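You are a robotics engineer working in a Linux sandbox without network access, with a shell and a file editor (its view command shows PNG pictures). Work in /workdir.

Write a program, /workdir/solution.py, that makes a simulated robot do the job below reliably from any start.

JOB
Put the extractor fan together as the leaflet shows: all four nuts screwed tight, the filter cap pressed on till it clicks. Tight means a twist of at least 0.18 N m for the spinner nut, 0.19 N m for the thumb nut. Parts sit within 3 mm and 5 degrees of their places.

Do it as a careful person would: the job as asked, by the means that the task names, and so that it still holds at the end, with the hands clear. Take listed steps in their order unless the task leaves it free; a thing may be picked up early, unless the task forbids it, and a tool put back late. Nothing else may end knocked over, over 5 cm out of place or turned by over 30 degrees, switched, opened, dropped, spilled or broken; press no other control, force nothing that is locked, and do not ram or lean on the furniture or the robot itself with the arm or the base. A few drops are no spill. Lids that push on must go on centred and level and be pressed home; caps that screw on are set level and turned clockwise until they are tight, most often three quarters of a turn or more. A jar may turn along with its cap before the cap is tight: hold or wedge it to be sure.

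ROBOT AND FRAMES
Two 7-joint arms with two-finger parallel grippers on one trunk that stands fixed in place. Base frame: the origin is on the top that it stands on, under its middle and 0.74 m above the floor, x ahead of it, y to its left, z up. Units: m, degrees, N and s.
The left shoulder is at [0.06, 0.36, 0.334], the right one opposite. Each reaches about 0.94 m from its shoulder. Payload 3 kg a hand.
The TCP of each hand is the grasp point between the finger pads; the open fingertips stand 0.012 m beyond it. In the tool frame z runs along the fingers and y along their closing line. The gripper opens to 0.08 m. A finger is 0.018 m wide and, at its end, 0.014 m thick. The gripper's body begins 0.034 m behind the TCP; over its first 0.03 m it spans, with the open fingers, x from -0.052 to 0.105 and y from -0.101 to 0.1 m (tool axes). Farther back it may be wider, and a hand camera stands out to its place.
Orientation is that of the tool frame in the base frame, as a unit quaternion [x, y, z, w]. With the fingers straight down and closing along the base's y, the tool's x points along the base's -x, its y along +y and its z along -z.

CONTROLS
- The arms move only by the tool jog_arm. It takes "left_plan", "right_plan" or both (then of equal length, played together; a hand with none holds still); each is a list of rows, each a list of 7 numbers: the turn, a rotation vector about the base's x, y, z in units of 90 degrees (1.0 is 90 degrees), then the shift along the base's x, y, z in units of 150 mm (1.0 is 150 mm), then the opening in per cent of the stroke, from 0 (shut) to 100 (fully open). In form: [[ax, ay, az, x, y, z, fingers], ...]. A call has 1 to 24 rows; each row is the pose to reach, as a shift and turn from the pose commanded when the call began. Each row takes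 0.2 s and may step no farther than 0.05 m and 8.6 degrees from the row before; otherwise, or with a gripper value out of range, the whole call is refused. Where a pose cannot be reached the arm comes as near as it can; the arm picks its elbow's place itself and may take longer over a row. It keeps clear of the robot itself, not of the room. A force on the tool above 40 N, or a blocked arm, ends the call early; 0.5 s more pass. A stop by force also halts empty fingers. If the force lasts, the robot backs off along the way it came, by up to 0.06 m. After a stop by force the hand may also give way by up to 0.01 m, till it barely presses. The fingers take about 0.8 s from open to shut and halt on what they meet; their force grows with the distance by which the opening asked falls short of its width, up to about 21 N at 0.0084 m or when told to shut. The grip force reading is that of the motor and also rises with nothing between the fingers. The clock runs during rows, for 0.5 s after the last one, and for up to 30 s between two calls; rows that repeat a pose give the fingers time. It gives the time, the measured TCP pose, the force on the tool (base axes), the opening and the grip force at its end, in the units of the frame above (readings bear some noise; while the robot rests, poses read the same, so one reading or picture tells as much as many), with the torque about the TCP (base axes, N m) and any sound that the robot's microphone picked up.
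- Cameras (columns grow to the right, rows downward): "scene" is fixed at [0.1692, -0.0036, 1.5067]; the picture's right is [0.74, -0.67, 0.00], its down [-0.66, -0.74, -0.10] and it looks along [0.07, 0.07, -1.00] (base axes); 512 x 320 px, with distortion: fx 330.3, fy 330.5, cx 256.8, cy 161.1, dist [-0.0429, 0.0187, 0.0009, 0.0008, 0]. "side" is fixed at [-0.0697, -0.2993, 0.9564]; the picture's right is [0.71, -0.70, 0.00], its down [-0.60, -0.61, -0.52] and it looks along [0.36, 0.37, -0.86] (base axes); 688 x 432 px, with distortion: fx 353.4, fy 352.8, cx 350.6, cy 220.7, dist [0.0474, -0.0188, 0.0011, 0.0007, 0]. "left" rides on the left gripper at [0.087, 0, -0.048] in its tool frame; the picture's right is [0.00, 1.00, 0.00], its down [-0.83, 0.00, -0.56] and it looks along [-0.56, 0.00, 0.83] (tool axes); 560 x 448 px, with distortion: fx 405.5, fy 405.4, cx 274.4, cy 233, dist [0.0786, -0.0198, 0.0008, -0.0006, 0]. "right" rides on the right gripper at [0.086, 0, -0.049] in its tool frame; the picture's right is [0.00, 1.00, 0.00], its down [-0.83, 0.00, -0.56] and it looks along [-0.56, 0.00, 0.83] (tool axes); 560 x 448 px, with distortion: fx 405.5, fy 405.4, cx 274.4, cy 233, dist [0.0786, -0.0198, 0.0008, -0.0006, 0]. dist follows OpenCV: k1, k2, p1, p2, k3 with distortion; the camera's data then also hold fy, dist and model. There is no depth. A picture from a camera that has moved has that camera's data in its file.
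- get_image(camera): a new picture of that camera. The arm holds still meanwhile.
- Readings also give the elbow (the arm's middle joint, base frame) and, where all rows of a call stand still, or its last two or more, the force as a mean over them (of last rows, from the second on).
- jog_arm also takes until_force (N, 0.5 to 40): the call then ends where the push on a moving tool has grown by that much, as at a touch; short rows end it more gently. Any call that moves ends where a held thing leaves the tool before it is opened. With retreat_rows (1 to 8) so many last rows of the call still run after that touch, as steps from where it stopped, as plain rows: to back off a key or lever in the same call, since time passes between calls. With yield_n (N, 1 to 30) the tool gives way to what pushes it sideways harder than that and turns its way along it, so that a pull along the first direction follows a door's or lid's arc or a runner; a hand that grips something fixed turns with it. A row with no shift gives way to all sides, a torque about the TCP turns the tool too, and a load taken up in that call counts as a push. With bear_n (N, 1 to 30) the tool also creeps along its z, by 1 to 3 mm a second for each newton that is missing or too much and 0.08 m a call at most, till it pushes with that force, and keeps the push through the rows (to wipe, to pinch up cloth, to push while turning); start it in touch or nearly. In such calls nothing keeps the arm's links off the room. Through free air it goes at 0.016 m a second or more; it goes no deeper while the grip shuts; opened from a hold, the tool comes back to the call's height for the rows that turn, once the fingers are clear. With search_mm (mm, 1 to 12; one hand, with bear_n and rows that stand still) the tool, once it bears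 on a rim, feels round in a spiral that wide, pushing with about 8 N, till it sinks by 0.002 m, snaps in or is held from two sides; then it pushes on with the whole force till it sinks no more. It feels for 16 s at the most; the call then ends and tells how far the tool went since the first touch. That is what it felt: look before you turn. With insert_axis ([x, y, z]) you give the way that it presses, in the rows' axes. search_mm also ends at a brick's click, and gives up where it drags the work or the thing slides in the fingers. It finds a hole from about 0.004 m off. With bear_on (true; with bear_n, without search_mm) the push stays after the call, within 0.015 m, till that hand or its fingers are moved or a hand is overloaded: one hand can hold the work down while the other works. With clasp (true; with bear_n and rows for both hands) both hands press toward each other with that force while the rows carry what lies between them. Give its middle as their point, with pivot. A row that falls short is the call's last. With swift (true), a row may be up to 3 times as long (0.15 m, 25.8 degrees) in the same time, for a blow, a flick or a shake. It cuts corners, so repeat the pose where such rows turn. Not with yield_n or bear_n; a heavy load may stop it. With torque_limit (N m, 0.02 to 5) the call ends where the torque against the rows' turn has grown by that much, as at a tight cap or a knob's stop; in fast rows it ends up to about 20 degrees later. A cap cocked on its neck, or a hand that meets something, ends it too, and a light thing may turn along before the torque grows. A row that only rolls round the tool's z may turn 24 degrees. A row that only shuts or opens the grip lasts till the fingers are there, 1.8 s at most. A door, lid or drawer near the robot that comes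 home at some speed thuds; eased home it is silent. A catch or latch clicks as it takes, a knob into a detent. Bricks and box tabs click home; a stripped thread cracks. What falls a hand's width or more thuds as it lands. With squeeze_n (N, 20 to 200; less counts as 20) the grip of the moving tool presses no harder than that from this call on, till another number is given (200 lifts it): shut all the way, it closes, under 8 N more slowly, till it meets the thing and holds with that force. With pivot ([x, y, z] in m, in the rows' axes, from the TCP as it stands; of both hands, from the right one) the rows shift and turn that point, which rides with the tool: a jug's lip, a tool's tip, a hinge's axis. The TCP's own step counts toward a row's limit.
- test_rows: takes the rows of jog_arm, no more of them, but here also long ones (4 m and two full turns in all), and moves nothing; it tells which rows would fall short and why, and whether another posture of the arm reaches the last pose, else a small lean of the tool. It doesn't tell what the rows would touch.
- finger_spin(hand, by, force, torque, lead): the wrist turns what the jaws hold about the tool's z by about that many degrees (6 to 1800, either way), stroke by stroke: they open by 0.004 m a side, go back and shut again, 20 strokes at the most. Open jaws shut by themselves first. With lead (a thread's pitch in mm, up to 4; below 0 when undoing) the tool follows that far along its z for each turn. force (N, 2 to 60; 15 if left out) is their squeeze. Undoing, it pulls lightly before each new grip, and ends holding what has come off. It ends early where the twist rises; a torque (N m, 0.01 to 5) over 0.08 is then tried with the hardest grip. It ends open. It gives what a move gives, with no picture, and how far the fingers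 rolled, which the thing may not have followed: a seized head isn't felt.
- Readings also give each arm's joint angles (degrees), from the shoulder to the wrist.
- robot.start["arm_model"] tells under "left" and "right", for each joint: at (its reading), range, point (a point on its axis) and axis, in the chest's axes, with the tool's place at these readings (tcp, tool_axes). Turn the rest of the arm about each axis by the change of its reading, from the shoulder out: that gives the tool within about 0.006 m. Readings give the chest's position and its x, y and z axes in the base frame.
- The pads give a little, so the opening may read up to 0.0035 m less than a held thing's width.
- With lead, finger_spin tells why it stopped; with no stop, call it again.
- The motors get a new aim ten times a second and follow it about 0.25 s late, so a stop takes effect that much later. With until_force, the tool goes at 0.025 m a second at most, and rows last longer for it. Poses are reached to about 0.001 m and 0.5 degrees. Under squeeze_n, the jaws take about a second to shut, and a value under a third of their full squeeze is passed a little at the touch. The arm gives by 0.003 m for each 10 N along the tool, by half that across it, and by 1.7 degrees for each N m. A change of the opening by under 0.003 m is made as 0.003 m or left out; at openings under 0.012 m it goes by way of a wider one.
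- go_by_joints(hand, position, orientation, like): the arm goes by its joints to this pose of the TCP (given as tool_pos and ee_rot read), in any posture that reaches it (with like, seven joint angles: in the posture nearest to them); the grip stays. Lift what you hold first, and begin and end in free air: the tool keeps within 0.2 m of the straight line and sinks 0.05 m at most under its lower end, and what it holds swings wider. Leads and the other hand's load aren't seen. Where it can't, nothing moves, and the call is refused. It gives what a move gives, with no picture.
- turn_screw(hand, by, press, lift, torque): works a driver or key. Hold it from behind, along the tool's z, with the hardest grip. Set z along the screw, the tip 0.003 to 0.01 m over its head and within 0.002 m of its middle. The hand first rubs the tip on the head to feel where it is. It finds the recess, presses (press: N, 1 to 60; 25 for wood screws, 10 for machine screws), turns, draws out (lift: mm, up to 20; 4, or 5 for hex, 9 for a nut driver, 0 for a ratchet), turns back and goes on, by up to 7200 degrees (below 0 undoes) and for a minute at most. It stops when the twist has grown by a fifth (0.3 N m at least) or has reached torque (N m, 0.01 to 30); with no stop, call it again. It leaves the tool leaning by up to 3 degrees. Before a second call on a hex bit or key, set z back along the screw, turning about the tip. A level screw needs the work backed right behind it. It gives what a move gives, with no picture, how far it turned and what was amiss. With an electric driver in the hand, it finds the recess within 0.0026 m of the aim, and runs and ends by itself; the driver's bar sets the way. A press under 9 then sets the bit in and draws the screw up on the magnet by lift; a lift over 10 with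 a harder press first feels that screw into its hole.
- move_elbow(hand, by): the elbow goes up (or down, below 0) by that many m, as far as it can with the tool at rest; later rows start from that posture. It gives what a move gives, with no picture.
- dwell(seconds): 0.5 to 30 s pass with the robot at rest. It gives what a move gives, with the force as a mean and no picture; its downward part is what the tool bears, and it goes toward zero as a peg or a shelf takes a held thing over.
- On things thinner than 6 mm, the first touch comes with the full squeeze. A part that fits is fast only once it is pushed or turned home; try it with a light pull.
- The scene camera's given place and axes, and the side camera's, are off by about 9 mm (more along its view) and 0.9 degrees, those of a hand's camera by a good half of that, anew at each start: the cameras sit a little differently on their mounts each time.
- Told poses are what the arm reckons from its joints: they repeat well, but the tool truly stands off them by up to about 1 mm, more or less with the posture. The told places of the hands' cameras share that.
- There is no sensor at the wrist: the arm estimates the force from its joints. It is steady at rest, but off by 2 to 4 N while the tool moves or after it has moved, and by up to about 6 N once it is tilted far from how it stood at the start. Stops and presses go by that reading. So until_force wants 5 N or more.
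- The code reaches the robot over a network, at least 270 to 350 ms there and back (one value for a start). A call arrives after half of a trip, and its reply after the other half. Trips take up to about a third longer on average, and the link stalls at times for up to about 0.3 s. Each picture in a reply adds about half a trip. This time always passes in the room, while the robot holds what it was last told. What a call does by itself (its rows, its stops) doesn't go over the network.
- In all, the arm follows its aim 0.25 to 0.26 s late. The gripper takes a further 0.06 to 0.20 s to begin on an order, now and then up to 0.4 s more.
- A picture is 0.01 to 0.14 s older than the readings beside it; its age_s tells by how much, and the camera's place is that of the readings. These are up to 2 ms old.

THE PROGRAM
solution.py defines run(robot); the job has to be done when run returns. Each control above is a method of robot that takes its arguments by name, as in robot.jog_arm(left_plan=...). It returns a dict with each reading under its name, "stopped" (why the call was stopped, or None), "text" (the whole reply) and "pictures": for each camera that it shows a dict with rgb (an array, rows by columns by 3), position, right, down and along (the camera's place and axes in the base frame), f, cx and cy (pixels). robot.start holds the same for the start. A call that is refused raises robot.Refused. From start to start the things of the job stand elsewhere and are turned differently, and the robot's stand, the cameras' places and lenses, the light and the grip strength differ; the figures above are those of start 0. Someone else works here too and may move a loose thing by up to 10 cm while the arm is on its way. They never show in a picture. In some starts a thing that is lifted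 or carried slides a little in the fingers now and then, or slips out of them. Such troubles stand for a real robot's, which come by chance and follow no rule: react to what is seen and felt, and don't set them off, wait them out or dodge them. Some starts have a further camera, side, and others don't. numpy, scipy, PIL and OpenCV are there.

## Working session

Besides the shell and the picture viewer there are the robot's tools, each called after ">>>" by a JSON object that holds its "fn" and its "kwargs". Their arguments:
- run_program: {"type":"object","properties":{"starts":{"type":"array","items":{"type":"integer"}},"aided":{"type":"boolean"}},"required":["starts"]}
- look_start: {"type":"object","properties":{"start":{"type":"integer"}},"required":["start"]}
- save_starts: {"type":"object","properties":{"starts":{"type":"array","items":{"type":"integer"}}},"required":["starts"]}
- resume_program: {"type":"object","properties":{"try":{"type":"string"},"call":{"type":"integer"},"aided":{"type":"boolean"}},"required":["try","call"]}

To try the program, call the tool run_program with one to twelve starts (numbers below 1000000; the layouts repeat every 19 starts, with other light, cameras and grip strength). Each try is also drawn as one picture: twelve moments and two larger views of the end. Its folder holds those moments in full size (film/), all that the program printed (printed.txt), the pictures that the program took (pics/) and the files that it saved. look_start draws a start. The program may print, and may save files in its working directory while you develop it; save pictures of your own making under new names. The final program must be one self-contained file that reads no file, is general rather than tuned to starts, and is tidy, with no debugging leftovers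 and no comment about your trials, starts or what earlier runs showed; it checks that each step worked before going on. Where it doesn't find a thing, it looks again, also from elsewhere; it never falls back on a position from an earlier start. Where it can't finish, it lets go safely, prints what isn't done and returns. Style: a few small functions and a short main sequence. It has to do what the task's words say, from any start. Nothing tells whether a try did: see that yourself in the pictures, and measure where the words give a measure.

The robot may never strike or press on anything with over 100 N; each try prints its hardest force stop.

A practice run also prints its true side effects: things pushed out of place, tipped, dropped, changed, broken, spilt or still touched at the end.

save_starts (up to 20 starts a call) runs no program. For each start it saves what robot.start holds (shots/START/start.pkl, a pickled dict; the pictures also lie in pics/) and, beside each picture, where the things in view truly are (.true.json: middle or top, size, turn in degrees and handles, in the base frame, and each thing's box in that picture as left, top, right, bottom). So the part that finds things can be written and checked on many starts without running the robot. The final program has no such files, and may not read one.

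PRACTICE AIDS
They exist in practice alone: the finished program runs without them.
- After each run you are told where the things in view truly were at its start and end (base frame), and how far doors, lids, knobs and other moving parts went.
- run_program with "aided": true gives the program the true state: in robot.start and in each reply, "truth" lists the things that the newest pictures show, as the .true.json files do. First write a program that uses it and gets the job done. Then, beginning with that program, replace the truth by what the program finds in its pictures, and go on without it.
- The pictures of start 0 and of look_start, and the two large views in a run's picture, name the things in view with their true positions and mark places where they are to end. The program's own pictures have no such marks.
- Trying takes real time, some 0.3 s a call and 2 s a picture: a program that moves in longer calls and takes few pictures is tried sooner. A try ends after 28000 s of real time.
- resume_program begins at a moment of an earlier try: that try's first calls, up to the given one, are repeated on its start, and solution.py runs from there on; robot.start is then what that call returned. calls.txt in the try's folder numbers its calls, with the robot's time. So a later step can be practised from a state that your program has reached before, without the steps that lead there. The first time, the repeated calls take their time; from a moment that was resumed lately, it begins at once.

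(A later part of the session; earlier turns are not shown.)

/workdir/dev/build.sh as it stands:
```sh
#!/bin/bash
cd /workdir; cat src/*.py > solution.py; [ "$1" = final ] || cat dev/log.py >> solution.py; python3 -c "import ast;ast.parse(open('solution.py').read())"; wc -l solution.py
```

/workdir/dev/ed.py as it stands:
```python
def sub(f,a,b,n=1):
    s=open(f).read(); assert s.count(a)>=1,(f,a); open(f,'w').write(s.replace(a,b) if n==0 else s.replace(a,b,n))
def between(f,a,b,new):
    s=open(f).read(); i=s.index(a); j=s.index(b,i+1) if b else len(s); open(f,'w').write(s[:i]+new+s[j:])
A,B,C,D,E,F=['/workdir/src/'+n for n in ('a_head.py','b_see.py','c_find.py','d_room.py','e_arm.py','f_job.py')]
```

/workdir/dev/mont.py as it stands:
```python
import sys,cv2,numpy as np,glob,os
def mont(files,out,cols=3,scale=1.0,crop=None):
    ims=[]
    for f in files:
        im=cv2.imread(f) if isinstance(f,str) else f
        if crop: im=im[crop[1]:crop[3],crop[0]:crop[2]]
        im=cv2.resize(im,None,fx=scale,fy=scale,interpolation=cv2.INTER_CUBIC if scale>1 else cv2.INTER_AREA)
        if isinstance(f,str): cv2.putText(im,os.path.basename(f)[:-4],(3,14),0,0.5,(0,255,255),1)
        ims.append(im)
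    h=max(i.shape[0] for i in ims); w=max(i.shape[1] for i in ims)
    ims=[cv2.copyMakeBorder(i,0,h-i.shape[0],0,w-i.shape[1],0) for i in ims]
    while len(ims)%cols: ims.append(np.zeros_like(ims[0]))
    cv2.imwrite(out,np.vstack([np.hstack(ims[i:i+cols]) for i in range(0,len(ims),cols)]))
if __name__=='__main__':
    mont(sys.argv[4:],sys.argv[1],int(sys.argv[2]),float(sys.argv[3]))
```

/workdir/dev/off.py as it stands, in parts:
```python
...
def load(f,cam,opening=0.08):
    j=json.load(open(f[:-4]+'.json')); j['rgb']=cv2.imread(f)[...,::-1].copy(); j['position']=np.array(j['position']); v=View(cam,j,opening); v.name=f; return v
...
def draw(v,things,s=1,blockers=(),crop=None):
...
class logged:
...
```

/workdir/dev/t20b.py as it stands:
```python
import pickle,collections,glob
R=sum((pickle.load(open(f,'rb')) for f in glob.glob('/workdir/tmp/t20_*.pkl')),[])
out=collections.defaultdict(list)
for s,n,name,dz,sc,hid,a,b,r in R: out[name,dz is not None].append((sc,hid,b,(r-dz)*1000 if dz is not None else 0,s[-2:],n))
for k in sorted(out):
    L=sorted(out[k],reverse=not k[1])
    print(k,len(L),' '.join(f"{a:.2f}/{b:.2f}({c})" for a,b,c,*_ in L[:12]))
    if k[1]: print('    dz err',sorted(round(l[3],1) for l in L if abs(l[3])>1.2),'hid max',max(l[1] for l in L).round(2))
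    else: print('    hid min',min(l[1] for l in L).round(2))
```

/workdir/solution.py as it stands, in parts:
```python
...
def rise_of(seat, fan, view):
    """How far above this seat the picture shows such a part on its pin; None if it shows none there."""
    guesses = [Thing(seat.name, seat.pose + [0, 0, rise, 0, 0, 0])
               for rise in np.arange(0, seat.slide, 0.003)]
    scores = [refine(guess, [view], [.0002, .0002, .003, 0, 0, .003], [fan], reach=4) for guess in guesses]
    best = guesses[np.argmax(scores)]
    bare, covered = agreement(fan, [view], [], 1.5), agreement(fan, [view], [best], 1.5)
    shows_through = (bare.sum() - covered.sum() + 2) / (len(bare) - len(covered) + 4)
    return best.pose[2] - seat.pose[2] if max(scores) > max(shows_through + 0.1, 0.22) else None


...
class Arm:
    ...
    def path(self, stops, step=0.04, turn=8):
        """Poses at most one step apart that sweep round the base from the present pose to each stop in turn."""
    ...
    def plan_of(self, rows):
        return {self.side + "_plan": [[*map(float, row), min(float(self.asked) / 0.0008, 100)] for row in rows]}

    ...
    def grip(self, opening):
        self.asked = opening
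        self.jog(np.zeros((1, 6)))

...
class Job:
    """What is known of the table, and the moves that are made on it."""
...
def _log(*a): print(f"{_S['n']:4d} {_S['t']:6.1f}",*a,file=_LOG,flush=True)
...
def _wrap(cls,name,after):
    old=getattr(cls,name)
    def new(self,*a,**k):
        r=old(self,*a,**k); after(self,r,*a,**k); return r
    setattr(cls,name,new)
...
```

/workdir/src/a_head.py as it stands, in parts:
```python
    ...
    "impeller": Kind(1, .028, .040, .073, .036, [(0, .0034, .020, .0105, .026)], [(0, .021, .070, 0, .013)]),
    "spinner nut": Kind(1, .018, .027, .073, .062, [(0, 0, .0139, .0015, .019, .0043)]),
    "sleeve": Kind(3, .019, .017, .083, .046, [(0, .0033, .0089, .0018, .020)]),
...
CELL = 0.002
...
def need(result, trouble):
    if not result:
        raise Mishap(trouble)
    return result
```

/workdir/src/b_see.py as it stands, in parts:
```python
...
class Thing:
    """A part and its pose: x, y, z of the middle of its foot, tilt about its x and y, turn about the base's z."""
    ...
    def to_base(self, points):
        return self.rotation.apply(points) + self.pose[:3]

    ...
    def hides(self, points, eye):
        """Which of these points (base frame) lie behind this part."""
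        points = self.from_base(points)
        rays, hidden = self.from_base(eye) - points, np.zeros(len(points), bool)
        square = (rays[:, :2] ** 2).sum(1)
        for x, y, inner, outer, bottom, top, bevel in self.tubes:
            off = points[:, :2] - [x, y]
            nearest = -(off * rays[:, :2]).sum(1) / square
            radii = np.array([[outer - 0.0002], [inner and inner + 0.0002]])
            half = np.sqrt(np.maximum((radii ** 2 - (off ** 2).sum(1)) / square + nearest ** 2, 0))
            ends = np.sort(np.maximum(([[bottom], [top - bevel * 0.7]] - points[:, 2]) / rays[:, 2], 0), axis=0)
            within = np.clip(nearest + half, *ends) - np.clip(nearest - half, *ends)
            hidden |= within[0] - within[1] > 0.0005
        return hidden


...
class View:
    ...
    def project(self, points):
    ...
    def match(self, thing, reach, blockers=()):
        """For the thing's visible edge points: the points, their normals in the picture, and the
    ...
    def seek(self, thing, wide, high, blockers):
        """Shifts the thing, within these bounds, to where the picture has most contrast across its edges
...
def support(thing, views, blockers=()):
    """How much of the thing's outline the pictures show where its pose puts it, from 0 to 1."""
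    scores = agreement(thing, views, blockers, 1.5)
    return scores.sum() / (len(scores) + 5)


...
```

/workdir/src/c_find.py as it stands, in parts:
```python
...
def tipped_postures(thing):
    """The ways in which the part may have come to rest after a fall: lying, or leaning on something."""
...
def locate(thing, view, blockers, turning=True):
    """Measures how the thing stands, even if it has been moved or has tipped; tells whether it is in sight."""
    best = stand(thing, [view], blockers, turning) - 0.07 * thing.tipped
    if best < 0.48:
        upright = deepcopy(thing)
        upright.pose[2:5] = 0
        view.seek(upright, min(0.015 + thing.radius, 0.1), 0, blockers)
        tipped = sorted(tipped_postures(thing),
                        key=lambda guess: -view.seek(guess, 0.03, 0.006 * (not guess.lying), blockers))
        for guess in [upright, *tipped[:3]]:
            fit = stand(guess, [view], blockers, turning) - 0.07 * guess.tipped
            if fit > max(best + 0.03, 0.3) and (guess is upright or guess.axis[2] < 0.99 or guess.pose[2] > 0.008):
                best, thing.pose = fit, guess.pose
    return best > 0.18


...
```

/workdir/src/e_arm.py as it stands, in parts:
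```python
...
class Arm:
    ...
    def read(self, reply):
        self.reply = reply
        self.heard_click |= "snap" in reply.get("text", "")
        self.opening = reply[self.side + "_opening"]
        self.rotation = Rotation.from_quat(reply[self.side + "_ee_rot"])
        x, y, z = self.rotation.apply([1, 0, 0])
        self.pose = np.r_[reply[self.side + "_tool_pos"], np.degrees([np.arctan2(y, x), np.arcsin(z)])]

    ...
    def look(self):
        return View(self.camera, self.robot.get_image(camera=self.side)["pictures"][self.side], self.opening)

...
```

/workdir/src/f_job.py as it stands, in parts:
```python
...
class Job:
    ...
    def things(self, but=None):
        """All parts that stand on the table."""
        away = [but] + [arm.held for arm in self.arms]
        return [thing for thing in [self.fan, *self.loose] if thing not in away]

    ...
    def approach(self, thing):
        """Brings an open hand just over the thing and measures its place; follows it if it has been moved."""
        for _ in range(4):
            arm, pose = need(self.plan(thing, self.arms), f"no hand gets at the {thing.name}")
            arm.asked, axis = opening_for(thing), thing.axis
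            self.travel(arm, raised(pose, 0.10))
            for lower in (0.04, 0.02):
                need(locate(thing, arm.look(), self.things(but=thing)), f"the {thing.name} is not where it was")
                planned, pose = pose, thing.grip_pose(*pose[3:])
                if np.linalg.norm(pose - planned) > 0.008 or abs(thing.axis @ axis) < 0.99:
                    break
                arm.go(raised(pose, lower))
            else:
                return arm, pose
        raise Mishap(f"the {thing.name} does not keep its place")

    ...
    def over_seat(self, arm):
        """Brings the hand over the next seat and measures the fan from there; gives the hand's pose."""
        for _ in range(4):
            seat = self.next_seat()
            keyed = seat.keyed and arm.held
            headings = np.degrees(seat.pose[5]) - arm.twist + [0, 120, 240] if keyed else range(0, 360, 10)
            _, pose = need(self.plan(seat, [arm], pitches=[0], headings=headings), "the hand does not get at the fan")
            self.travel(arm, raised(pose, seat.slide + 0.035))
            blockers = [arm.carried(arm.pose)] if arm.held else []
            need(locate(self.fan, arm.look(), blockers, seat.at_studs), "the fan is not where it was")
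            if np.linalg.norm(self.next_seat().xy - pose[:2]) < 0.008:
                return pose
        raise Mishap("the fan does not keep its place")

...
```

```bash
cd /workdir; cat > /tmp/e.py <<'EOF'
exec(open('/workdir/dev/ed.py').read())
between(B,"    def seek(self","        pixels = self.project(thing.to_base(local[some])",'''    def seek(self, thing, blockers):
        """Shifts the thing a little, to where the picture has most contrast across its edges and least
        along them; gives that contrast."""
        local, normals = self.match(thing, 1, blockers)[:2]
        if len(local) < 20:
            return 0
        some, high = slice(None, None, len(local) // 100 + 1), 3 * (thing.tipped and not thing.lying)
        shifts = CELL * np.mgrid[-15:16, -15:16, -high:high + 1].reshape(3, -1).T
''')
between(C,"        view.seek(upright","        for guess in [upright",'''        view.seek(upright, blockers)
        tipped = sorted(tipped_postures(thing), key=lambda guess: -view.seek(guess, blockers))
''')
EOF
python3 /tmp/e.py
cat > dev/t28.py <<'EOF'
exec(open('/workdir/dev/off.py').read())
import re
R=[]
for d in sorted(glob.glob('runs/02[12]_*')):
    L=open(d+'/log.txt').read()
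    R+=[(float(s),d,int(n)) for n,s in re.findall(r'^ *(\d+) +[\d.]+ LOC spinner nut \[.*sup ([\d.]+)',L,re.M) if float(s)>0.1]
R.sort(); ims=[]
for s,d,n in R[:10]+R[-2:]:
    v=logged(d)[n]; th=min((Thing(a,p) for a,p in v.e['loose'] if a=='spinner nut'),key=lambda t:np.linalg.norm(t.xy-v.tcp[:2]))
    locate(th,v,[]); print(d,n,s,round(support(th,[v]),2))
    a=draw(v,[th],3,crop=110); u=v.project(th.to_base([0,0,th.edged[0][5]*.7]))*3
    b=cv2.getRectSubPix(cv2.resize(np.ascontiguousarray(v.shot['rgb'][...,::-1]),None,fx=3,fy=3,interpolation=cv2.INTER_CUBIC),(330,330),(float(u[0]),float(u[1])))
    ims+=[b,a]
mont(ims,'tmp/a.png',6,0.8)
EOF
python3 dev/t28.py
```

```text
runs/022_start66 127 0.2 0.18
runs/021_start46 195 0.24 0.25
runs/022_start65 154 0.24 0.26
runs/021_start46 275 0.25 0.28
runs/021_start46 235 0.26 0.26
runs/021_start46 315 0.26 0.28
runs/021_start54 120 0.26 0.27
runs/021_start46 115 0.27 0.31
runs/021_start46 155 0.27 0.29
runs/022_start73 125 0.28 0.31
runs/022_start70 139 0.54 0.62
runs/021_start52 87 0.55 0.57
```

View /workdir/tmp/a.png

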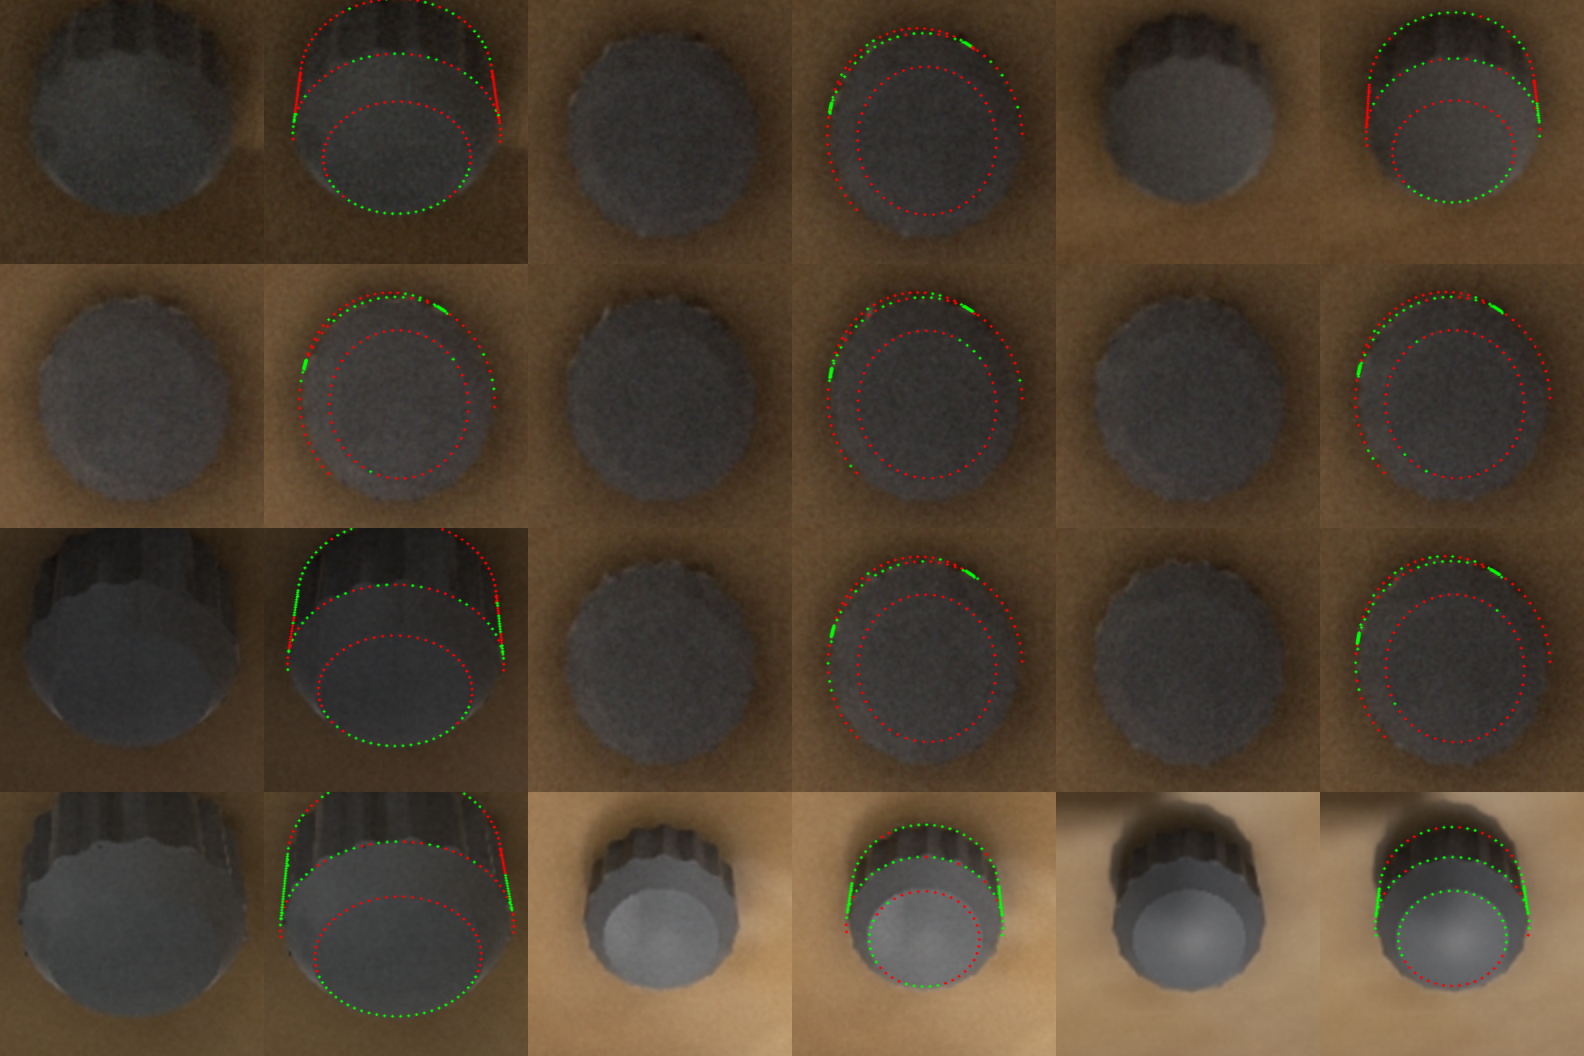

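```bash
cd /workdir; cat > /tmp/e.py <<'EOF'
exec(open('/workdir/dev/ed.py').read())
sub(B,"[top - bevel * 0.7]]","[top - bevel]]")
sub(A,"[(0, 0, .0139, .0015, .019, .0043)]),","[(0, 0, .0139, .0015, .019, .0043)], [(0, 0, .0105, .015, .0182)]),")
sub(C,"has tipped; tells whether it is in sight.","has tipped; gives its support there.")
sub(C,"return best > 0.18","return best")
sub(F,'''                need(locate(thing, arm.look(), self.things(but=thing)), f"the {thing.name} is not where it was")''','''                need(locate(thing, arm.look(), self.things(but=thing)) > 0.13, f"the {thing.name} is not where it was")''')
sub(F,'''blockers, seat.at_studs), "the fan is not''','''blockers, seat.at_studs) > 0.2, "the fan is not''')
EOF
python3 /tmp/e.py; python3 dev/t28.py; rm tmp/t20_*.pkl; python3 dev/t20.py a 022_start{61,62,63,64,66} > tmp/o1 2>&1 & python3 dev/t20.py b 022_start{69,70,73} 021_start{52,54} > tmp/o2 2>&1; wait; cat tmp/o1 tmp/o2; python3 dev/t20b.py
```

```text
runs/022_start66 127 0.2 0.2
runs/021_start46 195 0.24 0.24
runs/022_start65 154 0.24 0.24
runs/021_start46 275 0.25 0.25
runs/021_start46 235 0.26 0.26
runs/021_start46 315 0.26 0.26
runs/021_start54 120 0.26 0.26
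runs/021_start46 115 0.27 0.27
runs/021_start46 155 0.27 0.27
runs/022_start73 125 0.28 0.29
runs/022_start70 139 0.54 0.54
runs/021_start52 87 0.55 0.55
('cap', False) 14 0.46/0.34(312) 0.43/0.34(297) 0.43/0.33(289) 0.43/0.41(301) 0.40/0.26(308) 0.40/0.26(308) 0.34/0.31(357) 0.25/0.54(322) 0.23/0.67(514) 0.23/0.67(516) 0.19/0.21(370) 0.18/0.45(352)
    hid min 0.21
('cap', True) 51 0.77/0.01(466) 0.79/0.01(445) 0.83/0.02(313) 0.83/0.02(312) 0.84/0.02(311) 0.84/0.02(312) 0.84/0.02(311) 0.85/0.07(361) 0.85/0.07(362) 0.86/0.06(364) 0.86/0.05(362) 0.86/0.06(364)
    dz err [np.float64(1.2), np.float64(1.2), np.float64(1.2), np.float64(1.2), np.float64(1.3), np.float64(1.4), np.float64(1.4), np.float64(1.4), np.float64(1.4), np.float64(1.4), np.float64(1.4), np.float64(1.5), np.float64(1.5), np.float64(1.5), np.float64(1.7), np.float64(1.7), np.float64(1.9)] hid max 0.08
('filter', False) 45 0.36/0.73(708) 0.36/0.70(815) 0.36/0.69(815) 0.36/0.69(964) 0.33/0.64(841) 0.31/0.67(769) 0.30/0.74(1139) 0.27/0.60(1065) 0.27/0.76(793) 0.27/0.67(1188) 0.26/0.75(867) 0.26/0.64(862)
    hid min 0.52
('filter', True) 8 0.71/0.04(1846) 0.73/0.04(1809) 0.77/0.04(1826) 0.79/0.04(1818) 0.79/0.06(1802) 0.80/0.05(1831) 0.81/0.05(1837) 0.83/0.05(1821)
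    dz err [] hid max 0.06
('grille', False) 16 0.09/0.58(611) 0.09/0.51(596) 0.08/0.57(489) 0.08/0.52(476) 0.08/0.55(468) 0.08/0.49(549) 0.08/0.51(585) 0.08/0.39(510) 0.08/0.28(667) 0.08/0.59(571) 0.08/0.37(675) 0.08/0.61(461)
    hid min 0.28
('grille', True) 9 0.66/0.11(527) 0.70/0.09(505) 0.72/0.08(663) 0.73/0.11(648) 0.75/0.10(589) 0.75/0.10(503) 0.79/0.11(528) 0.80/0.13(585) 0.80/0.14(657)
    dz err [] hid max 0.14
('impeller', False) 22 0.19/0.59(615) 0.17/0.58(583) 0.17/0.47(591) 0.15/0.41(854) 0.15/0.71(619) 0.14/0.40(602) 0.14/0.68(619) 0.13/0.50(600) 0.13/0.44(811) 0.13/0.72(614) 0.12/0.58(938) 0.12/0.60(898)
    hid min 0.18
('impeller', True) 10 0.55/0.08(571) 0.57/0.15(545) 0.58/0.13(566) 0.58/0.09(571) 0.61/0.12(565) 0.62/0.08(583) 0.62/0.09(555) 0.65/0.12(545) 0.69/0.11(543) 0.72/0.12(559)
    dz err [] hid max 0.15
('sleeve', False) 45 0.43/0.14(9) 0.40/0.87(112) 0.39/0.87(111) 0.37/0.86(110) 0.37/0.80(111) 0.37/0.81(111) 0.36/0.86(110) 0.35/0.83(112) 0.35/0.84(111) 0.34/0.83(111) 0.34/0.83(111) 0.28/0.48(98)
    hid min 0.14
('sleeve', True) 27 0.57/0.12(70) 0.61/0.04(82) 0.62/0.05(79) 0.64/0.06(77) 0.65/0.06(74) 0.66/0.03(76) 0.66/0.05(71) 0.68/0.04(65) 0.69/0.05(79) 0.70/0.05(78) 0.72/0.11(67) 0.73/0.06(71)
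    dz err [np.float64(-1.4)] hid max 0.12
('spinner nut', False) 12 0.11/0.69(103) 0.08/0.69(103) 0.08/0.48(114) 0.08/0.57(100) 0.08/0.66(103) 0.07/0.63(108) 0.07/0.55(108) 0.06/0.55(111) 0.06/0.52(104) 0.04/0.38(102) 0.04/0.58(100) 0.03/0.42(110)
    hid min 0.38
('spinner nut', True) 32 0.28/0.01(91) 0.33/0.03(88) 0.33/0.00(99) 0.34/0.01(96) 0.35/0.01(89) 0.36/0.03(90) 0.38/0.00(87) 0.39/0.01(84) 0.40/0.01(96) 0.41/0.02(92) 0.41/0.01(93) 0.42/0.01(98)
    dz err [np.float64(-1.4), np.float64(-1.3), np.float64(-1.3)] hid max 0.06
('thumb nut', False) 27 0.26/0.67(153) 0.25/0.52(130) 0.25/0.29(129) 0.24/0.70(147) 0.22/0.38(157) 0.22/0.65(134) 0.17/0.54(148) 0.16/0.30(123) 0.16/0.31(139) 0.15/0.48(129) 0.15/0.36(120) 0.14/0.44(123)
    hid min 0.0
('thumb nut', True) 98 0.29/0.08(123) 0.33/0.15(110) 0.34/0.11(128) 0.35/0.16(133) 0.35/0.06(121) 0.36/0.10(118) 0.36/0.04(126) 0.37/0.06(128) 0.38/0.11(120) 0.38/0.09(137) 0.38/0.07(125) 0.39/0.10(147)
    dz err [np.float64(-2.7), np.float64(-2.2), np.float64(-2.1), np.float64(-2.1), np.float64(-1.8), np.float64(-1.8), np.float64(-1.8), np.float64(-1.7), np.float64(-1.7), np.float64(-1.7), np.float64(-1.7), np.float64(-1.6), np.float64(-1.6), np.float64(-1.5), np.float64(-1.5), np.float64(-1.4), np.float64(-1.4), np.float64(-1.4), np.float64(-1.4), np.float64(-1.3), np.float64(-1.2), np.float64(-1.2)] hid max 0.27
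```

```bash
cd /workdir; cat > /tmp/q.py <<'EOF'
exec(open('/workdir/dev/off.py').read())
R=sum((pickle.load(open(f,'rb')) for f in glob.glob('/workdir/tmp/t20_*.pkl')),[])
ims=[]
for s,n,name,dz,sc,hid,a,b,r in R:
    h=(hid*b+2)/(b+4)
    if (dz is None)==(sc>max(h+0.1,0.22)-(0.05 if dz is None else -0.05)):
        v=logged('runs/'+s)[n]; print(s,n,name,dz,round(sc,2),round(h,2),a,b,round(r,4),v.e['held'] and v.e['held'][0],[t['centre'] for t in v.e['truth'] if t['name']=='filter cap'])
        ims.append(v.shot['rgb'][...,::-1])
mont(ims[:12],'tmp/a.png',4,0.7)
EOF
python3 /tmp/q.py
```

```text
022_start69 519 cap None 0.43 0.34 188 289 -0.0018 cap [[0.424, -0.134, 0.14]]
022_start73 415 cap None 0.43 0.34 193 297 -0.0013 cap [[0.351, -0.001, 0.14]]
021_start52 212 sleeve None 0.43 0.25 13 9 0.0075 sleeve [[0.456, 0.57, 0.009]]
022_start61 412 cap None 0.4 0.26 192 308 -0.0016 cap [[0.366, 0.042, 0.14]]
022_start63 402 cap None 0.46 0.34 201 312 -0.0016 cap [[0.356, -0.045, 0.14]]
022_start64 412 cap None 0.4 0.26 200 308 -0.0018 cap [[0.34, 0.009, 0.139]]
```

View /workdir/tmp/a.png

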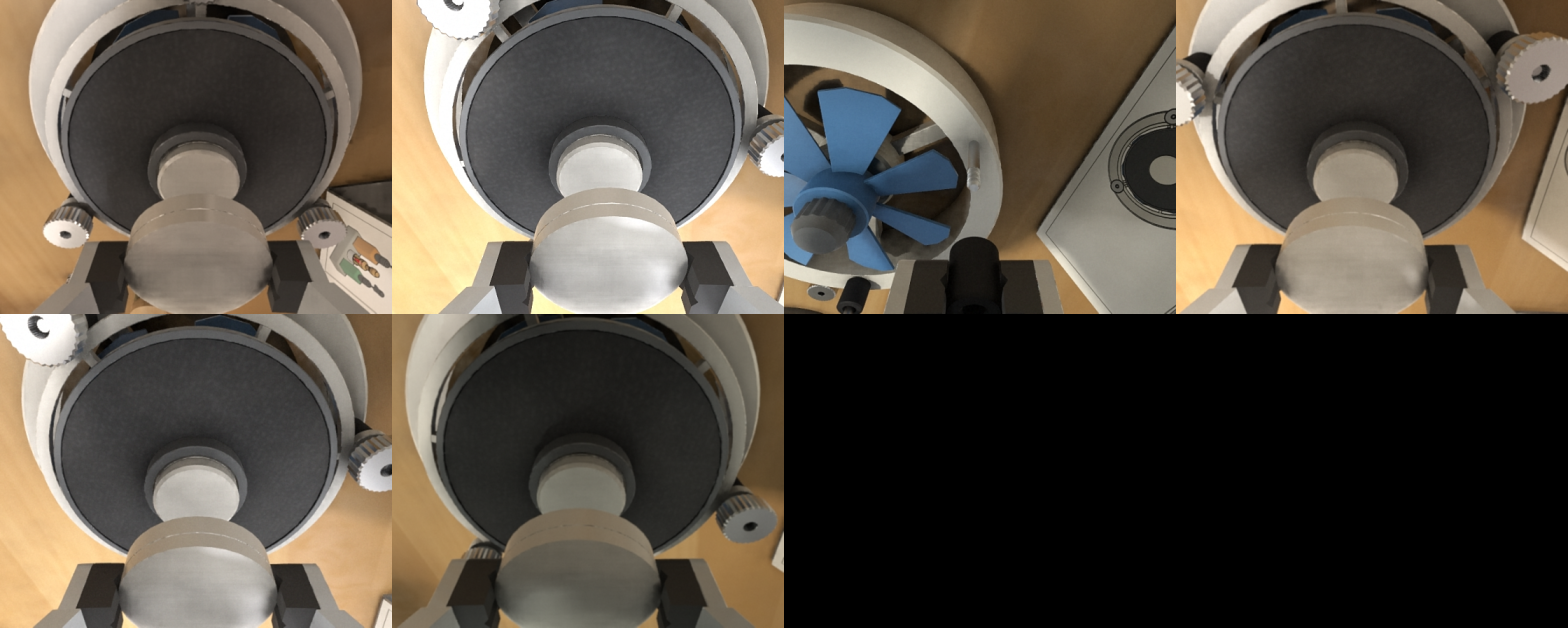

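```bash
cd /workdir; cat > /tmp/q.py <<'EOF'
import pickle,glob
R=sum((pickle.load(open(f,'rb')) for f in glob.glob('/workdir/tmp/t20_*.pkl')),[])
T=sorted((round(float(sc/((hid*b+2)/(b+4))),2),round(float(sc),2),name) for s,n,name,dz,sc,hid,a,b,r in R if dz is not None)
Fa=sorted((round(float(sc/((hid*b+2)/(b+4))),2),round(float(sc),2),name) for s,n,name,dz,sc,hid,a,b,r in R if dz is None and sc>0.18)
print(T[:12]); print(Fa[-12:])
EOF
python3 /tmp/q.py
```

```text
[(2.07, 0.33, 'thumb nut'), (2.09, 0.35, 'thumb nut'), (2.13, 0.6, 'thumb nut'), (2.15, 0.49, 'thumb nut'), (2.18, 0.51, 'thumb nut'), (2.26, 0.4, 'thumb nut'), (2.33, 0.45, 'thumb nut'), (2.34, 0.43, 'thumb nut'), (2.35, 0.53, 'thumb nut'), (2.36, 0.47, 'thumb nut'), (2.37, 0.46, 'thumb nut'), (2.42, 0.45, 'thumb nut')]
[(0.57, 0.28, 'sleeve'), (0.82, 0.25, 'thumb nut'), (0.87, 0.18, 'cap'), (0.88, 0.19, 'cap'), (1.04, 0.43, 'cap'), (1.1, 0.34, 'cap'), (1.28, 0.43, 'cap'), (1.28, 0.43, 'cap'), (1.33, 0.46, 'cap'), (1.53, 0.4, 'cap'), (1.55, 0.4, 'cap'), (1.72, 0.43, 'sleeve')]
```

```bash
cd /workdir; cat > /tmp/e.py <<'EOF'
exec(open('/workdir/dev/ed.py').read())
sub(C,"max(shows_through + 0.1, 0.22)","max(1.7 * shows_through, 0.22)")
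EOF
python3 /tmp/e.py
cat > dev/drop.py <<'EOF'


# ======== practice only: lets go of loads on the way, to exercise the recovery
_DROP=dict(p=%P%,only=%ONLY%,wanted=%WANTED%)
_dropped=set(); _rng=[None]
_travel=Job.travel
def _travel2(self,arm,goal):
    _rng[0]=_rng[0] or np.random.default_rng(int(abs(self.robot.start['left_tool_pos'][0])*1e4)+int(self.robot.start['pictures']['left']['rgb'].sum())%1000)
    key=arm.held and (arm.held.name,len(self.wanted))
    if key and key not in _dropped and self.bench and np.linalg.norm(self.fan.xy-self.bench.xy)<0.02 and (not _DROP['only'] or key[0] in _DROP['only']):
        _dropped.add(key)
        if _rng[0].random()<_DROP['p']:
            go=arm.go
            def go2(*stops,step=0.04):
                del arm.go
                poses=arm.path(stops,step); k=max(3,int(len(poses)*_rng[0].uniform(0.15,0.85)))
                if k>20: arm.go(*poses[:k-20],step=step)
                rows=arm.plan_of(arm.rows(poses[max(k-20,0):k+2]))
                for r in list(rows.values())[0][-4:]: r[-1]=min(100,(arm.held.kind.width+0.012)/0.0008)
                _log('INDUCED drop',key)
                arm.read(arm.robot.jog_arm(**rows)); arm.grip(0)
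            arm.go=go2
    return _travel(self,arm,goal)
Job.travel=_travel2
if _DROP['wanted']:
    _wrap(Job,'set_up',lambda s,r,again:setattr(s,'wanted',list(_DROP['wanted'])))
EOF
cat > dev/drop.sh <<'EOF'
#!/bin/bash
cd /workdir; bash dev/build.sh; sed "s/%P%/$1/; s/%ONLY%/$2/; s/%WANTED%/$3/" dev/drop.py >> solution.py
EOF
bash dev/drop.sh 1 "[]" "['sleeve']*3+['grille','filter','cap']"; python3 -c "import solution"
```

```text
1099 solution.py
```

>>> {"fn": "run_program", "kwargs": {"starts": [61,62,65,66,69,70], "aided": true}}

```text
start 61: the program ran to its end; ended at 898 s after 407 calls; force stops 0; side effects: none; picture: runs/023_start61/film.png
truly, at the start (base frame, m): fan housing middle [0.305, 0.242, 0.042], turned -165.0 degrees; impeller middle [0.19, 0.01, 0.013], turned 170.0 degrees; rubber sleeve middle [0.402, 0.497, 0.01], turned 110.0 degrees; rubber sleeve middle [0.257, 0.442, 0.01], turned -88.0 degrees; rubber sleeve middle [0.433, 0.394, 0.01], turned 95.0 degrees; fan grille middle [0.238, 0.662, 0.015], turned -24.0 degrees; grease filter middle [0.18, -0.195, 0.009], turned 138.0 degrees; spinner nut middle [0.382, -0.196, 0.01], turned 89.0 degrees; thumb nut middle [0.307, -0.06, 0.008], turned -88.0 degrees; thumb nut middle [0.373, -0.015, 0.008], turned 42.0 degrees; thumb nut middle [0.314, -0.113, 0.008], turned 106.0 degrees; filter cap middle [0.52, 0.614, 0.009], turned -139.0 degrees; leaflet middle [0.6, 0.122, 0.133], turned -85.0 degrees
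truly, at the end (base frame, m): fan housing middle [0.373, 0.053, 0.042], turned -175.0 degrees; impeller middle [0.19, 0.01, 0.013], turned 170.0 degrees; rubber sleeve middle [0.402, 0.497, 0.01], turned 110.0 degrees; rubber sleeve middle [0.307, 0.307, 0.01], turned -135.0 degrees; rubber sleeve middle [0.446, 0.103, 0.056], turned 14.0 degrees; fan grille middle [0.238, 0.662, 0.015], turned -24.0 degrees; grease filter middle [0.18, -0.195, 0.009], turned 138.0 degrees; spinner nut middle [0.382, -0.196, 0.01], turned 89.0 degrees; thumb nut middle [0.393, -0.115, 0.008], turned -109.0 degrees; thumb nut middle [0.148, 0.155, 0.008], turned 54.0 degrees; thumb nut middle [0.314, -0.113, 0.008], turned 106.0 degrees; filter cap middle [0.52, 0.614, 0.009], turned -139.0 degrees; leaflet middle [0.624, -0.445, 0.133], turned -90.0 degrees
Mishap: the sleeve slipped out of the fingers
Mishap: the sleeve slipped out of the fingers
Mishap: the hand does not get at the fan
Mishap: the hand does not get at the fan
Mishap: the hand does not get at the fan
Mishap: the hand does not get at the fan
Mishap: it found no way there; nothing moved
Mishap: the hand does not get at the fan
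Mishap: it found no way there; nothing moved
Giving up. Not done: sleeve, sleeve, grille, filter, cap

start 62: the program ran to its end; ended at 985 s after 381 calls; force stops 0; side effects: none; picture: runs/023_start62/film.png
truly, at the start (base frame, m): fan housing middle [0.312, 0.417, 0.042], turned -87.0 degrees; impeller middle [0.173, 0.185, 0.013], turned 93.0 degrees; rubber sleeve middle [0.284, 0.174, 0.01], turned -16.0 degrees; rubber sleeve middle [0.525, 0.677, 0.01], turned -117.0 degrees; rubber sleeve middle [0.444, 0.358, 0.01], turned 45.0 degrees; fan grille middle [0.307, 0.656, 0.015], turned 151.0 degrees; grease filter middle [0.179, -0.042, 0.009], turned 72.0 degrees; spinner nut middle [0.496, -0.075, 0.01], turned 82.0 degrees; thumb nut middle [0.36, 0.09, 0.008], turned 12.0 degrees; thumb nut middle [0.463, -0.017, 0.008], turned 63.0 degrees; thumb nut middle [0.429, -0.142, 0.008], turned 54.0 degrees; filter cap middle [0.522, 0.588, 0.009], turned -115.0 degrees; leaflet middle [0.598, 0.282, 0.133], turned -88.0 degrees
truly, at the end (base frame, m): fan housing middle [0.358, 0.017, 0.042], turned -178.0 degrees; impeller middle [0.173, 0.185, 0.013], turned 93.0 degrees; rubber sleeve middle [0.279, 0.165, 0.01], turned -5.0 degrees; rubber sleeve middle [0.424, 0.319, 0.01], turned 142.0 degrees; rubber sleeve middle [0.361, -0.071, 0.056], turned -52.0 degrees; fan grille middle [0.307, 0.656, 0.015], turned 151.0 degrees; grease filter middle [0.179, -0.042, 0.009], turned 72.0 degrees; spinner nut middle [0.54, -0.033, 0.01], turned 82.0 degrees; thumb nut middle [0.403, 0.27, 0.008], turned 43.0 degrees; thumb nut middle [0.373, 0.199, 0.008], turned 82.0 degrees; thumb nut middle [0.429, -0.142, 0.008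], turned 54.0 degrees; filter cap middle [0.522, 0.588, 0.009], turned -115.0 degrees; amber soap bottle middle [0.36, -0.45, 0.052], turned -94.0 degrees; leaflet middle [0.624, -0.345, 0.133], turned -90.0 degrees
Mishap: the sleeve slipped out of the fingers
Mishap: it found no way there; nothing moved
Mishap: the sleeve slipped out of the fingers
Mishap: no sleeve is in sight and in reach
Mishap: no sleeve is in sight and in reach
Mishap: no sleeve is in sight and in reach
Mishap: no sleeve is in sight and in reach
Mishap: no sleeve is in sight and in reach
Mishap: no sleeve is in sight and in reach
Mishap: no sleeve is in sight and in reach
Giving up. Not done: sleeve, sleeve, grille, filter, cap

start 65: the program ran to its end; ended at 996 s after 371 calls; force stops 0; side effects: none; picture: runs/023_start65/film.png
truly, at the start (base frame, m): fan housing middle [0.361, 0.308, 0.042], turned -94.0 degrees; impeller middle [0.147, 0.095, 0.013], turned -174.0 degrees; rubber sleeve middle [0.461, 0.621, 0.01], turned -90.0 degrees; rubber sleeve middle [0.505, 0.644, 0.01], turned 45.0 degrees; rubber sleeve middle [0.421, 0.451, 0.01], turned -17.0 degrees; fan grille middle [0.11, 0.639, 0.015], turned 151.0 degrees; grease filter middle [0.188, -0.116, 0.009], turned 99.0 degrees; spinner nut middle [0.181, 0.28, 0.01], turned 48.0 degrees; thumb nut middle [0.342, 0.02, 0.008], turned 91.0 degrees; thumb nut middle [0.345, 0.144, 0.008], turned -113.0 degrees; thumb nut middle [0.467, 0.045, 0.008], turned -109.0 degrees; filter cap middle [0.384, 0.637, 0.009], turned -97.0 degrees; leaflet middle [0.614, 0.246, 0.133], turned -90.0 degrees
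truly, at the end (base frame, m): fan housing middle [0.395, -0.064, 0.042], turned -115.0 degrees; impeller middle [0.147, 0.095, 0.013], turned -174.0 degrees; rubber sleeve middle [0.475, -0.102, 0.056], turned -163.0 degrees; rubber sleeve middle [0.473, 0.143, 0.009], turned 99.0 degrees; rubber sleeve middle [0.475, 0.096, 0.01], turned -47.0 degrees; fan grille middle [0.11, 0.639, 0.015], turned 151.0 degrees; grease filter middle [0.188, -0.116, 0.009], turned 99.0 degrees; spinner nut middle [0.181, 0.28, 0.01], turned 48.0 degrees; thumb nut middle [0.329, 0.086, 0.008], turned 86.0 degrees; thumb nut middle [0.345, 0.144, 0.008], turned -113.0 degrees; thumb nut middle [0.405, 0.1, 0.008], turned -28.0 degrees; filter cap middle [0.384, 0.637, 0.009], turned -97.0 degrees; amber soap bottle middle [0.36, -0.45, 0.052], turned -94.0 degrees; leaflet middle [0.624, -0.345, 0.133], turned -90.0 degrees
Mishap: the thumb nut is not where it was
Mishap: the sleeve slipped out of the fingers
Mishap: the sleeve slipped out of the fingers
Mishap: the sleeve slipped out of the fingers
Mishap: no sleeve is in sight and in reach
Mishap: no sleeve is in sight and in reach
Mishap: no sleeve is in sight and in reach
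Mishap: no sleeve is in sight and in reach
Mishap: no sleeve is in sight and in reach
Mishap: no sleeve is in sight and in reach
Giving up. Not done: sleeve, sleeve, grille, filter, cap

start 66: the program ran to its end; ended at 296 s after 116 calls; force stops 8, the hardest at 55 N; side effects: vent nut is still touched; picture: runs/023_start66/film.png
truly, at the start (base frame, m): fan housing middle [0.288, 0.33, 0.042], turned 3.0 degrees; impeller middle [0.175, 0.108, 0.013], turned 10.0 degrees; rubber sleeve middle [0.396, 0.121, 0.01], turned 127.0 degrees; rubber sleeve middle [0.438, 0.285, 0.01], turned 77.0 degrees; rubber sleeve middle [0.437, 0.186, 0.01], turned -138.0 degrees; fan grille middle [0.303, 0.648, 0.015], turned -169.0 degrees; grease filter middle [0.327, -0.189, 0.009], turned 159.0 degrees; spinner nut middle [0.463, 0.112, 0.01], turned -59.0 degrees; thumb nut middle [0.434, -0.007, 0.008], turned 74.0 degrees; thumb nut middle [0.307, 0.123, 0.008], turned 13.0 degrees; thumb nut middle [0.305, 0.04, 0.008], turned 28.0 degrees; filter cap middle [0.472, 0.58, 0.009], turned -97.0 degrees; leaflet middle [0.614, 0.243, 0.133], turned -93.0 degrees
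truly, at the end (base frame, m): fan housing middle [0.288, 0.33, 0.042], turned 3.0 degrees; impeller middle [0.175, 0.108, 0.013], turned 10.0 degrees; rubber sleeve middle [0.396, 0.121, 0.01], turned 127.0 degrees; rubber sleeve middle [0.438, 0.285, 0.01], turned 77.0 degrees; rubber sleeve middle [0.437, 0.186, 0.01], turned -138.0 degrees; fan grille middle [0.303, 0.648, 0.015], turned -169.0 degrees; grease filter middle [0.222, -0.06, 0.009], turned -171.0 degrees; spinner nut middle [0.463, 0.112, 0.01], turned -59.0 degrees; thumb nut middle [0.595, -0.119, 0.04], turned 74.0 degrees; thumb nut middle [0.307, 0.123, 0.008], turned 13.0 degrees; thumb nut middle [0.305, 0.04, 0.008], turned 28.0 degrees; filter cap middle [0.472, 0.58, 0.009], turned -97.0 degrees; leaflet middle [0.624, -0.445, 0.133], turned -90.0 degrees; pot brush middle [0.335, -0.355, 0.041], turned 180.0 degrees; leaflet middle [0.614, 0.243, 0.133], turned -93.0 degrees; pump spring middle [0.25, -0.32, 0.013], turned 180.0 degrees
Mishap: the filter is not where it was
Mishap: the right arm did not get through: stopped in row 18 (right hand): the force on the tool passed its limit at 40 N (the readings are from after the stop); the commanded pose is now the measured one
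Mishap: the right arm did not get through: stopped in row 2 (right hand): the force on the tool passed its limit at 40 N (the readings are from after the stop); the commanded pose is now the measured one
Mishap: the right arm did not get through: stopped in row 2 (right hand): the force on the tool passed its limit at 55 N (the readings are from after the stop); the commanded pose is now the measured one
Mishap: the right arm did not get through: stopped in row 2 (right hand): the force on the tool passed its limit at 40 N (the readings are from after the stop); the commanded pose is now the measured one
Mishap: the right arm did not get through: stopped in row 2 (right hand): the force on the tool passed its limit at 40 N (the readings are from after the stop); the commanded pose is now the measured one
Mishap: the right arm did not get through: stopped in row 2 (right hand): the force on the tool passed its limit at 40 N (the readings are from after the stop); the commanded pose is now the measured one
Mishap: the right arm did not get through: stopped in row 2 (right hand): the force on the tool passed its limit at 40 N (the readings are from after the stop); the commanded pose is now the measured one
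Giving up. Not done: impeller, spinner nut, sleeve, sleeve, sleeve, grille, thumb nut, thumb nut, thumb nut, filter, cap

start 69: the program ran to its end; ended at 986 s after 398 calls; force stops 0; side effects: none; picture: runs/023_start69/film.png
truly, at the start (base frame, m): fan housing middle [0.293, 0.339, 0.042], turned -93.0 degrees; impeller middle [0.123, 0.117, 0.013], turned -176.0 degrees; rubber sleeve middle [0.473, 0.319, 0.01], turned -54.0 degrees; rubber sleeve middle [0.299, 0.186, 0.01], turned -3.0 degrees; rubber sleeve middle [0.447, 0.513, 0.01], turned 104.0 degrees; fan grille middle [0.226, 0.615, 0.015], turned 53.0 degrees; grease filter middle [0.181, -0.096, 0.009], turned 20.0 degrees; spinner nut middle [0.46, -0.106, 0.01], turned -14.0 degrees; thumb nut middle [0.421, 0.175, 0.008], turned 164.0 degrees; thumb nut middle [0.286, 0.076, 0.008], turned 169.0 degrees; thumb nut middle [0.472, 0.021, 0.008], turned 172.0 degrees; filter cap middle [0.456, 0.635, 0.009], turned -116.0 degrees; leaflet middle [0.618, 0.169, 0.133], turned -90.0 degrees
truly, at the end (base frame, m): fan housing middle [0.433, -0.139, 0.042], turned -173.0 degrees; impeller middle [0.123, 0.117, 0.013], turned -176.0 degrees; rubber sleeve middle [0.444, -0.226, 0.056], turned -155.0 degrees; rubber sleeve middle [0.339, 0.017, 0.01], turned -3.0 degrees; rubber sleeve middle [0.351, -0.104, 0.056], turned -76.0 degrees; fan grille middle [0.226, 0.615, 0.015], turned 53.0 degrees; grease filter middle [0.181, -0.096, 0.009], turned 20.0 degrees; spinner nut middle [0.306, -0.012, 0.01], turned -15.0 degrees; thumb nut middle [0.421, 0.175, 0.008], turned 164.0 degrees; thumb nut middle [0.286, 0.076, 0.008], turned 169.0 degrees; thumb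 nut middle [0.392, 0.041, 0.008], turned 92.0 degrees; filter cap middle [0.456, 0.635, 0.009], turned -116.0 degrees; leaflet middle [0.624, -0.445, 0.133], turned -90.0 degrees
Mishap: the sleeve slipped out of the fingers
Mishap: the sleeve slipped out of the fingers
Mishap: no sleeve is in sight and in reach
Mishap: no sleeve is in sight and in reach
Mishap: no sleeve is in sight and in reach
Mishap: no sleeve is in sight and in reach
Mishap: no sleeve is in sight and in reach
Mishap: no sleeve is in sight and in reach
Mishap: no sleeve is in sight and in reach
Mishap: no sleeve is in sight and in reach
Giving up. Not done: sleeve, grille, filter, cap

start 70: the program ran to its end; ended at 994 s after 395 calls; force stops 0; side effects: none; picture: runs/023_start70/film.png
truly, at the start (base frame, m): fan housing middle [0.262, 0.315, 0.042], turned -20.0 degrees; impeller middle [0.173, 0.05, 0.013], turned 131.0 degrees; rubber sleeve middle [0.409, 0.537, 0.01], turned -71.0 degrees; rubber sleeve middle [0.496, 0.195, 0.01], turned -25.0 degrees; rubber sleeve middle [0.37, 0.648, 0.01], turned 178.0 degrees; fan grille middle [0.148, 0.595, 0.015], turned 46.0 degrees; grease filter middle [0.149, -0.226, 0.009], turned -91.0 degrees; spinner nut middle [0.467, -0.132, 0.01], turned 127.0 degrees; thumb nut middle [0.433, 0.209, 0.008], turned -84.0 degrees; thumb nut middle [0.458, -0.039, 0.008], turned 20.0 degrees; thumb nut middle [0.449, 0.131, 0.008], turned 78.0 degrees; filter cap middle [0.459, 0.317, 0.009], turned -67.0 degrees; leaflet middle [0.626, 0.188, 0.133], turned -91.0 degrees; pot brush middle [0.335, -0.355, 0.041], turned -180.0 degrees; leaflet middle [0.624, -0.445, 0.133], turned -90.0 degrees
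truly, at the end (base frame, m): fan housing middle [0.363, -0.004, 0.042], turned -91.0 degrees; impeller middle [0.173, 0.05, 0.013], turned 131.0 degrees; rubber sleeve middle [0.318, -0.079, 0.056], turned -142.0 degrees; rubber sleeve middle [0.486, 0.189, 0.01], turned -27.0 degrees; rubber sleeve middle [0.32, 0.072, 0.056], turned 36.0 degrees; fan grille middle [0.148, 0.595, 0.015], turned 46.0 degrees; grease filter middle [0.149, -0.226, 0.009], turned -91.0 degrees; spinner nut middle [0.467, -0.132, 0.01], turned 127.0 degrees; thumb nut middle [0.433, 0.209, 0.008], turned -84.0 degrees; thumb nut middle [0.392, -0.189, 0.008], turned 28.0 degrees; thumb nut middle [0.449, 0.131, 0.008], turned 78.0 degrees; filter cap middle [0.459, 0.317, 0.009], turned -67.0 degrees; leaflet middle [0.624, -0.445, 0.133], turned -90.0 degrees
Mishap: the sleeve slipped out of the fingers
Mishap: the sleeve slipped out of the fingers
Mishap: no sleeve is in sight and in reach
Mishap: no sleeve is in sight and in reach
Mishap: no sleeve is in sight and in reach
Mishap: no sleeve is in sight and in reach
Mishap: no sleeve is in sight and in reach
Mishap: no sleeve is in sight and in reach
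Mishap: no sleeve is in sight and in reach
Mishap: no sleeve is in sight and in reach
Giving up. Not done: sleeve, grille, filter, cap
```

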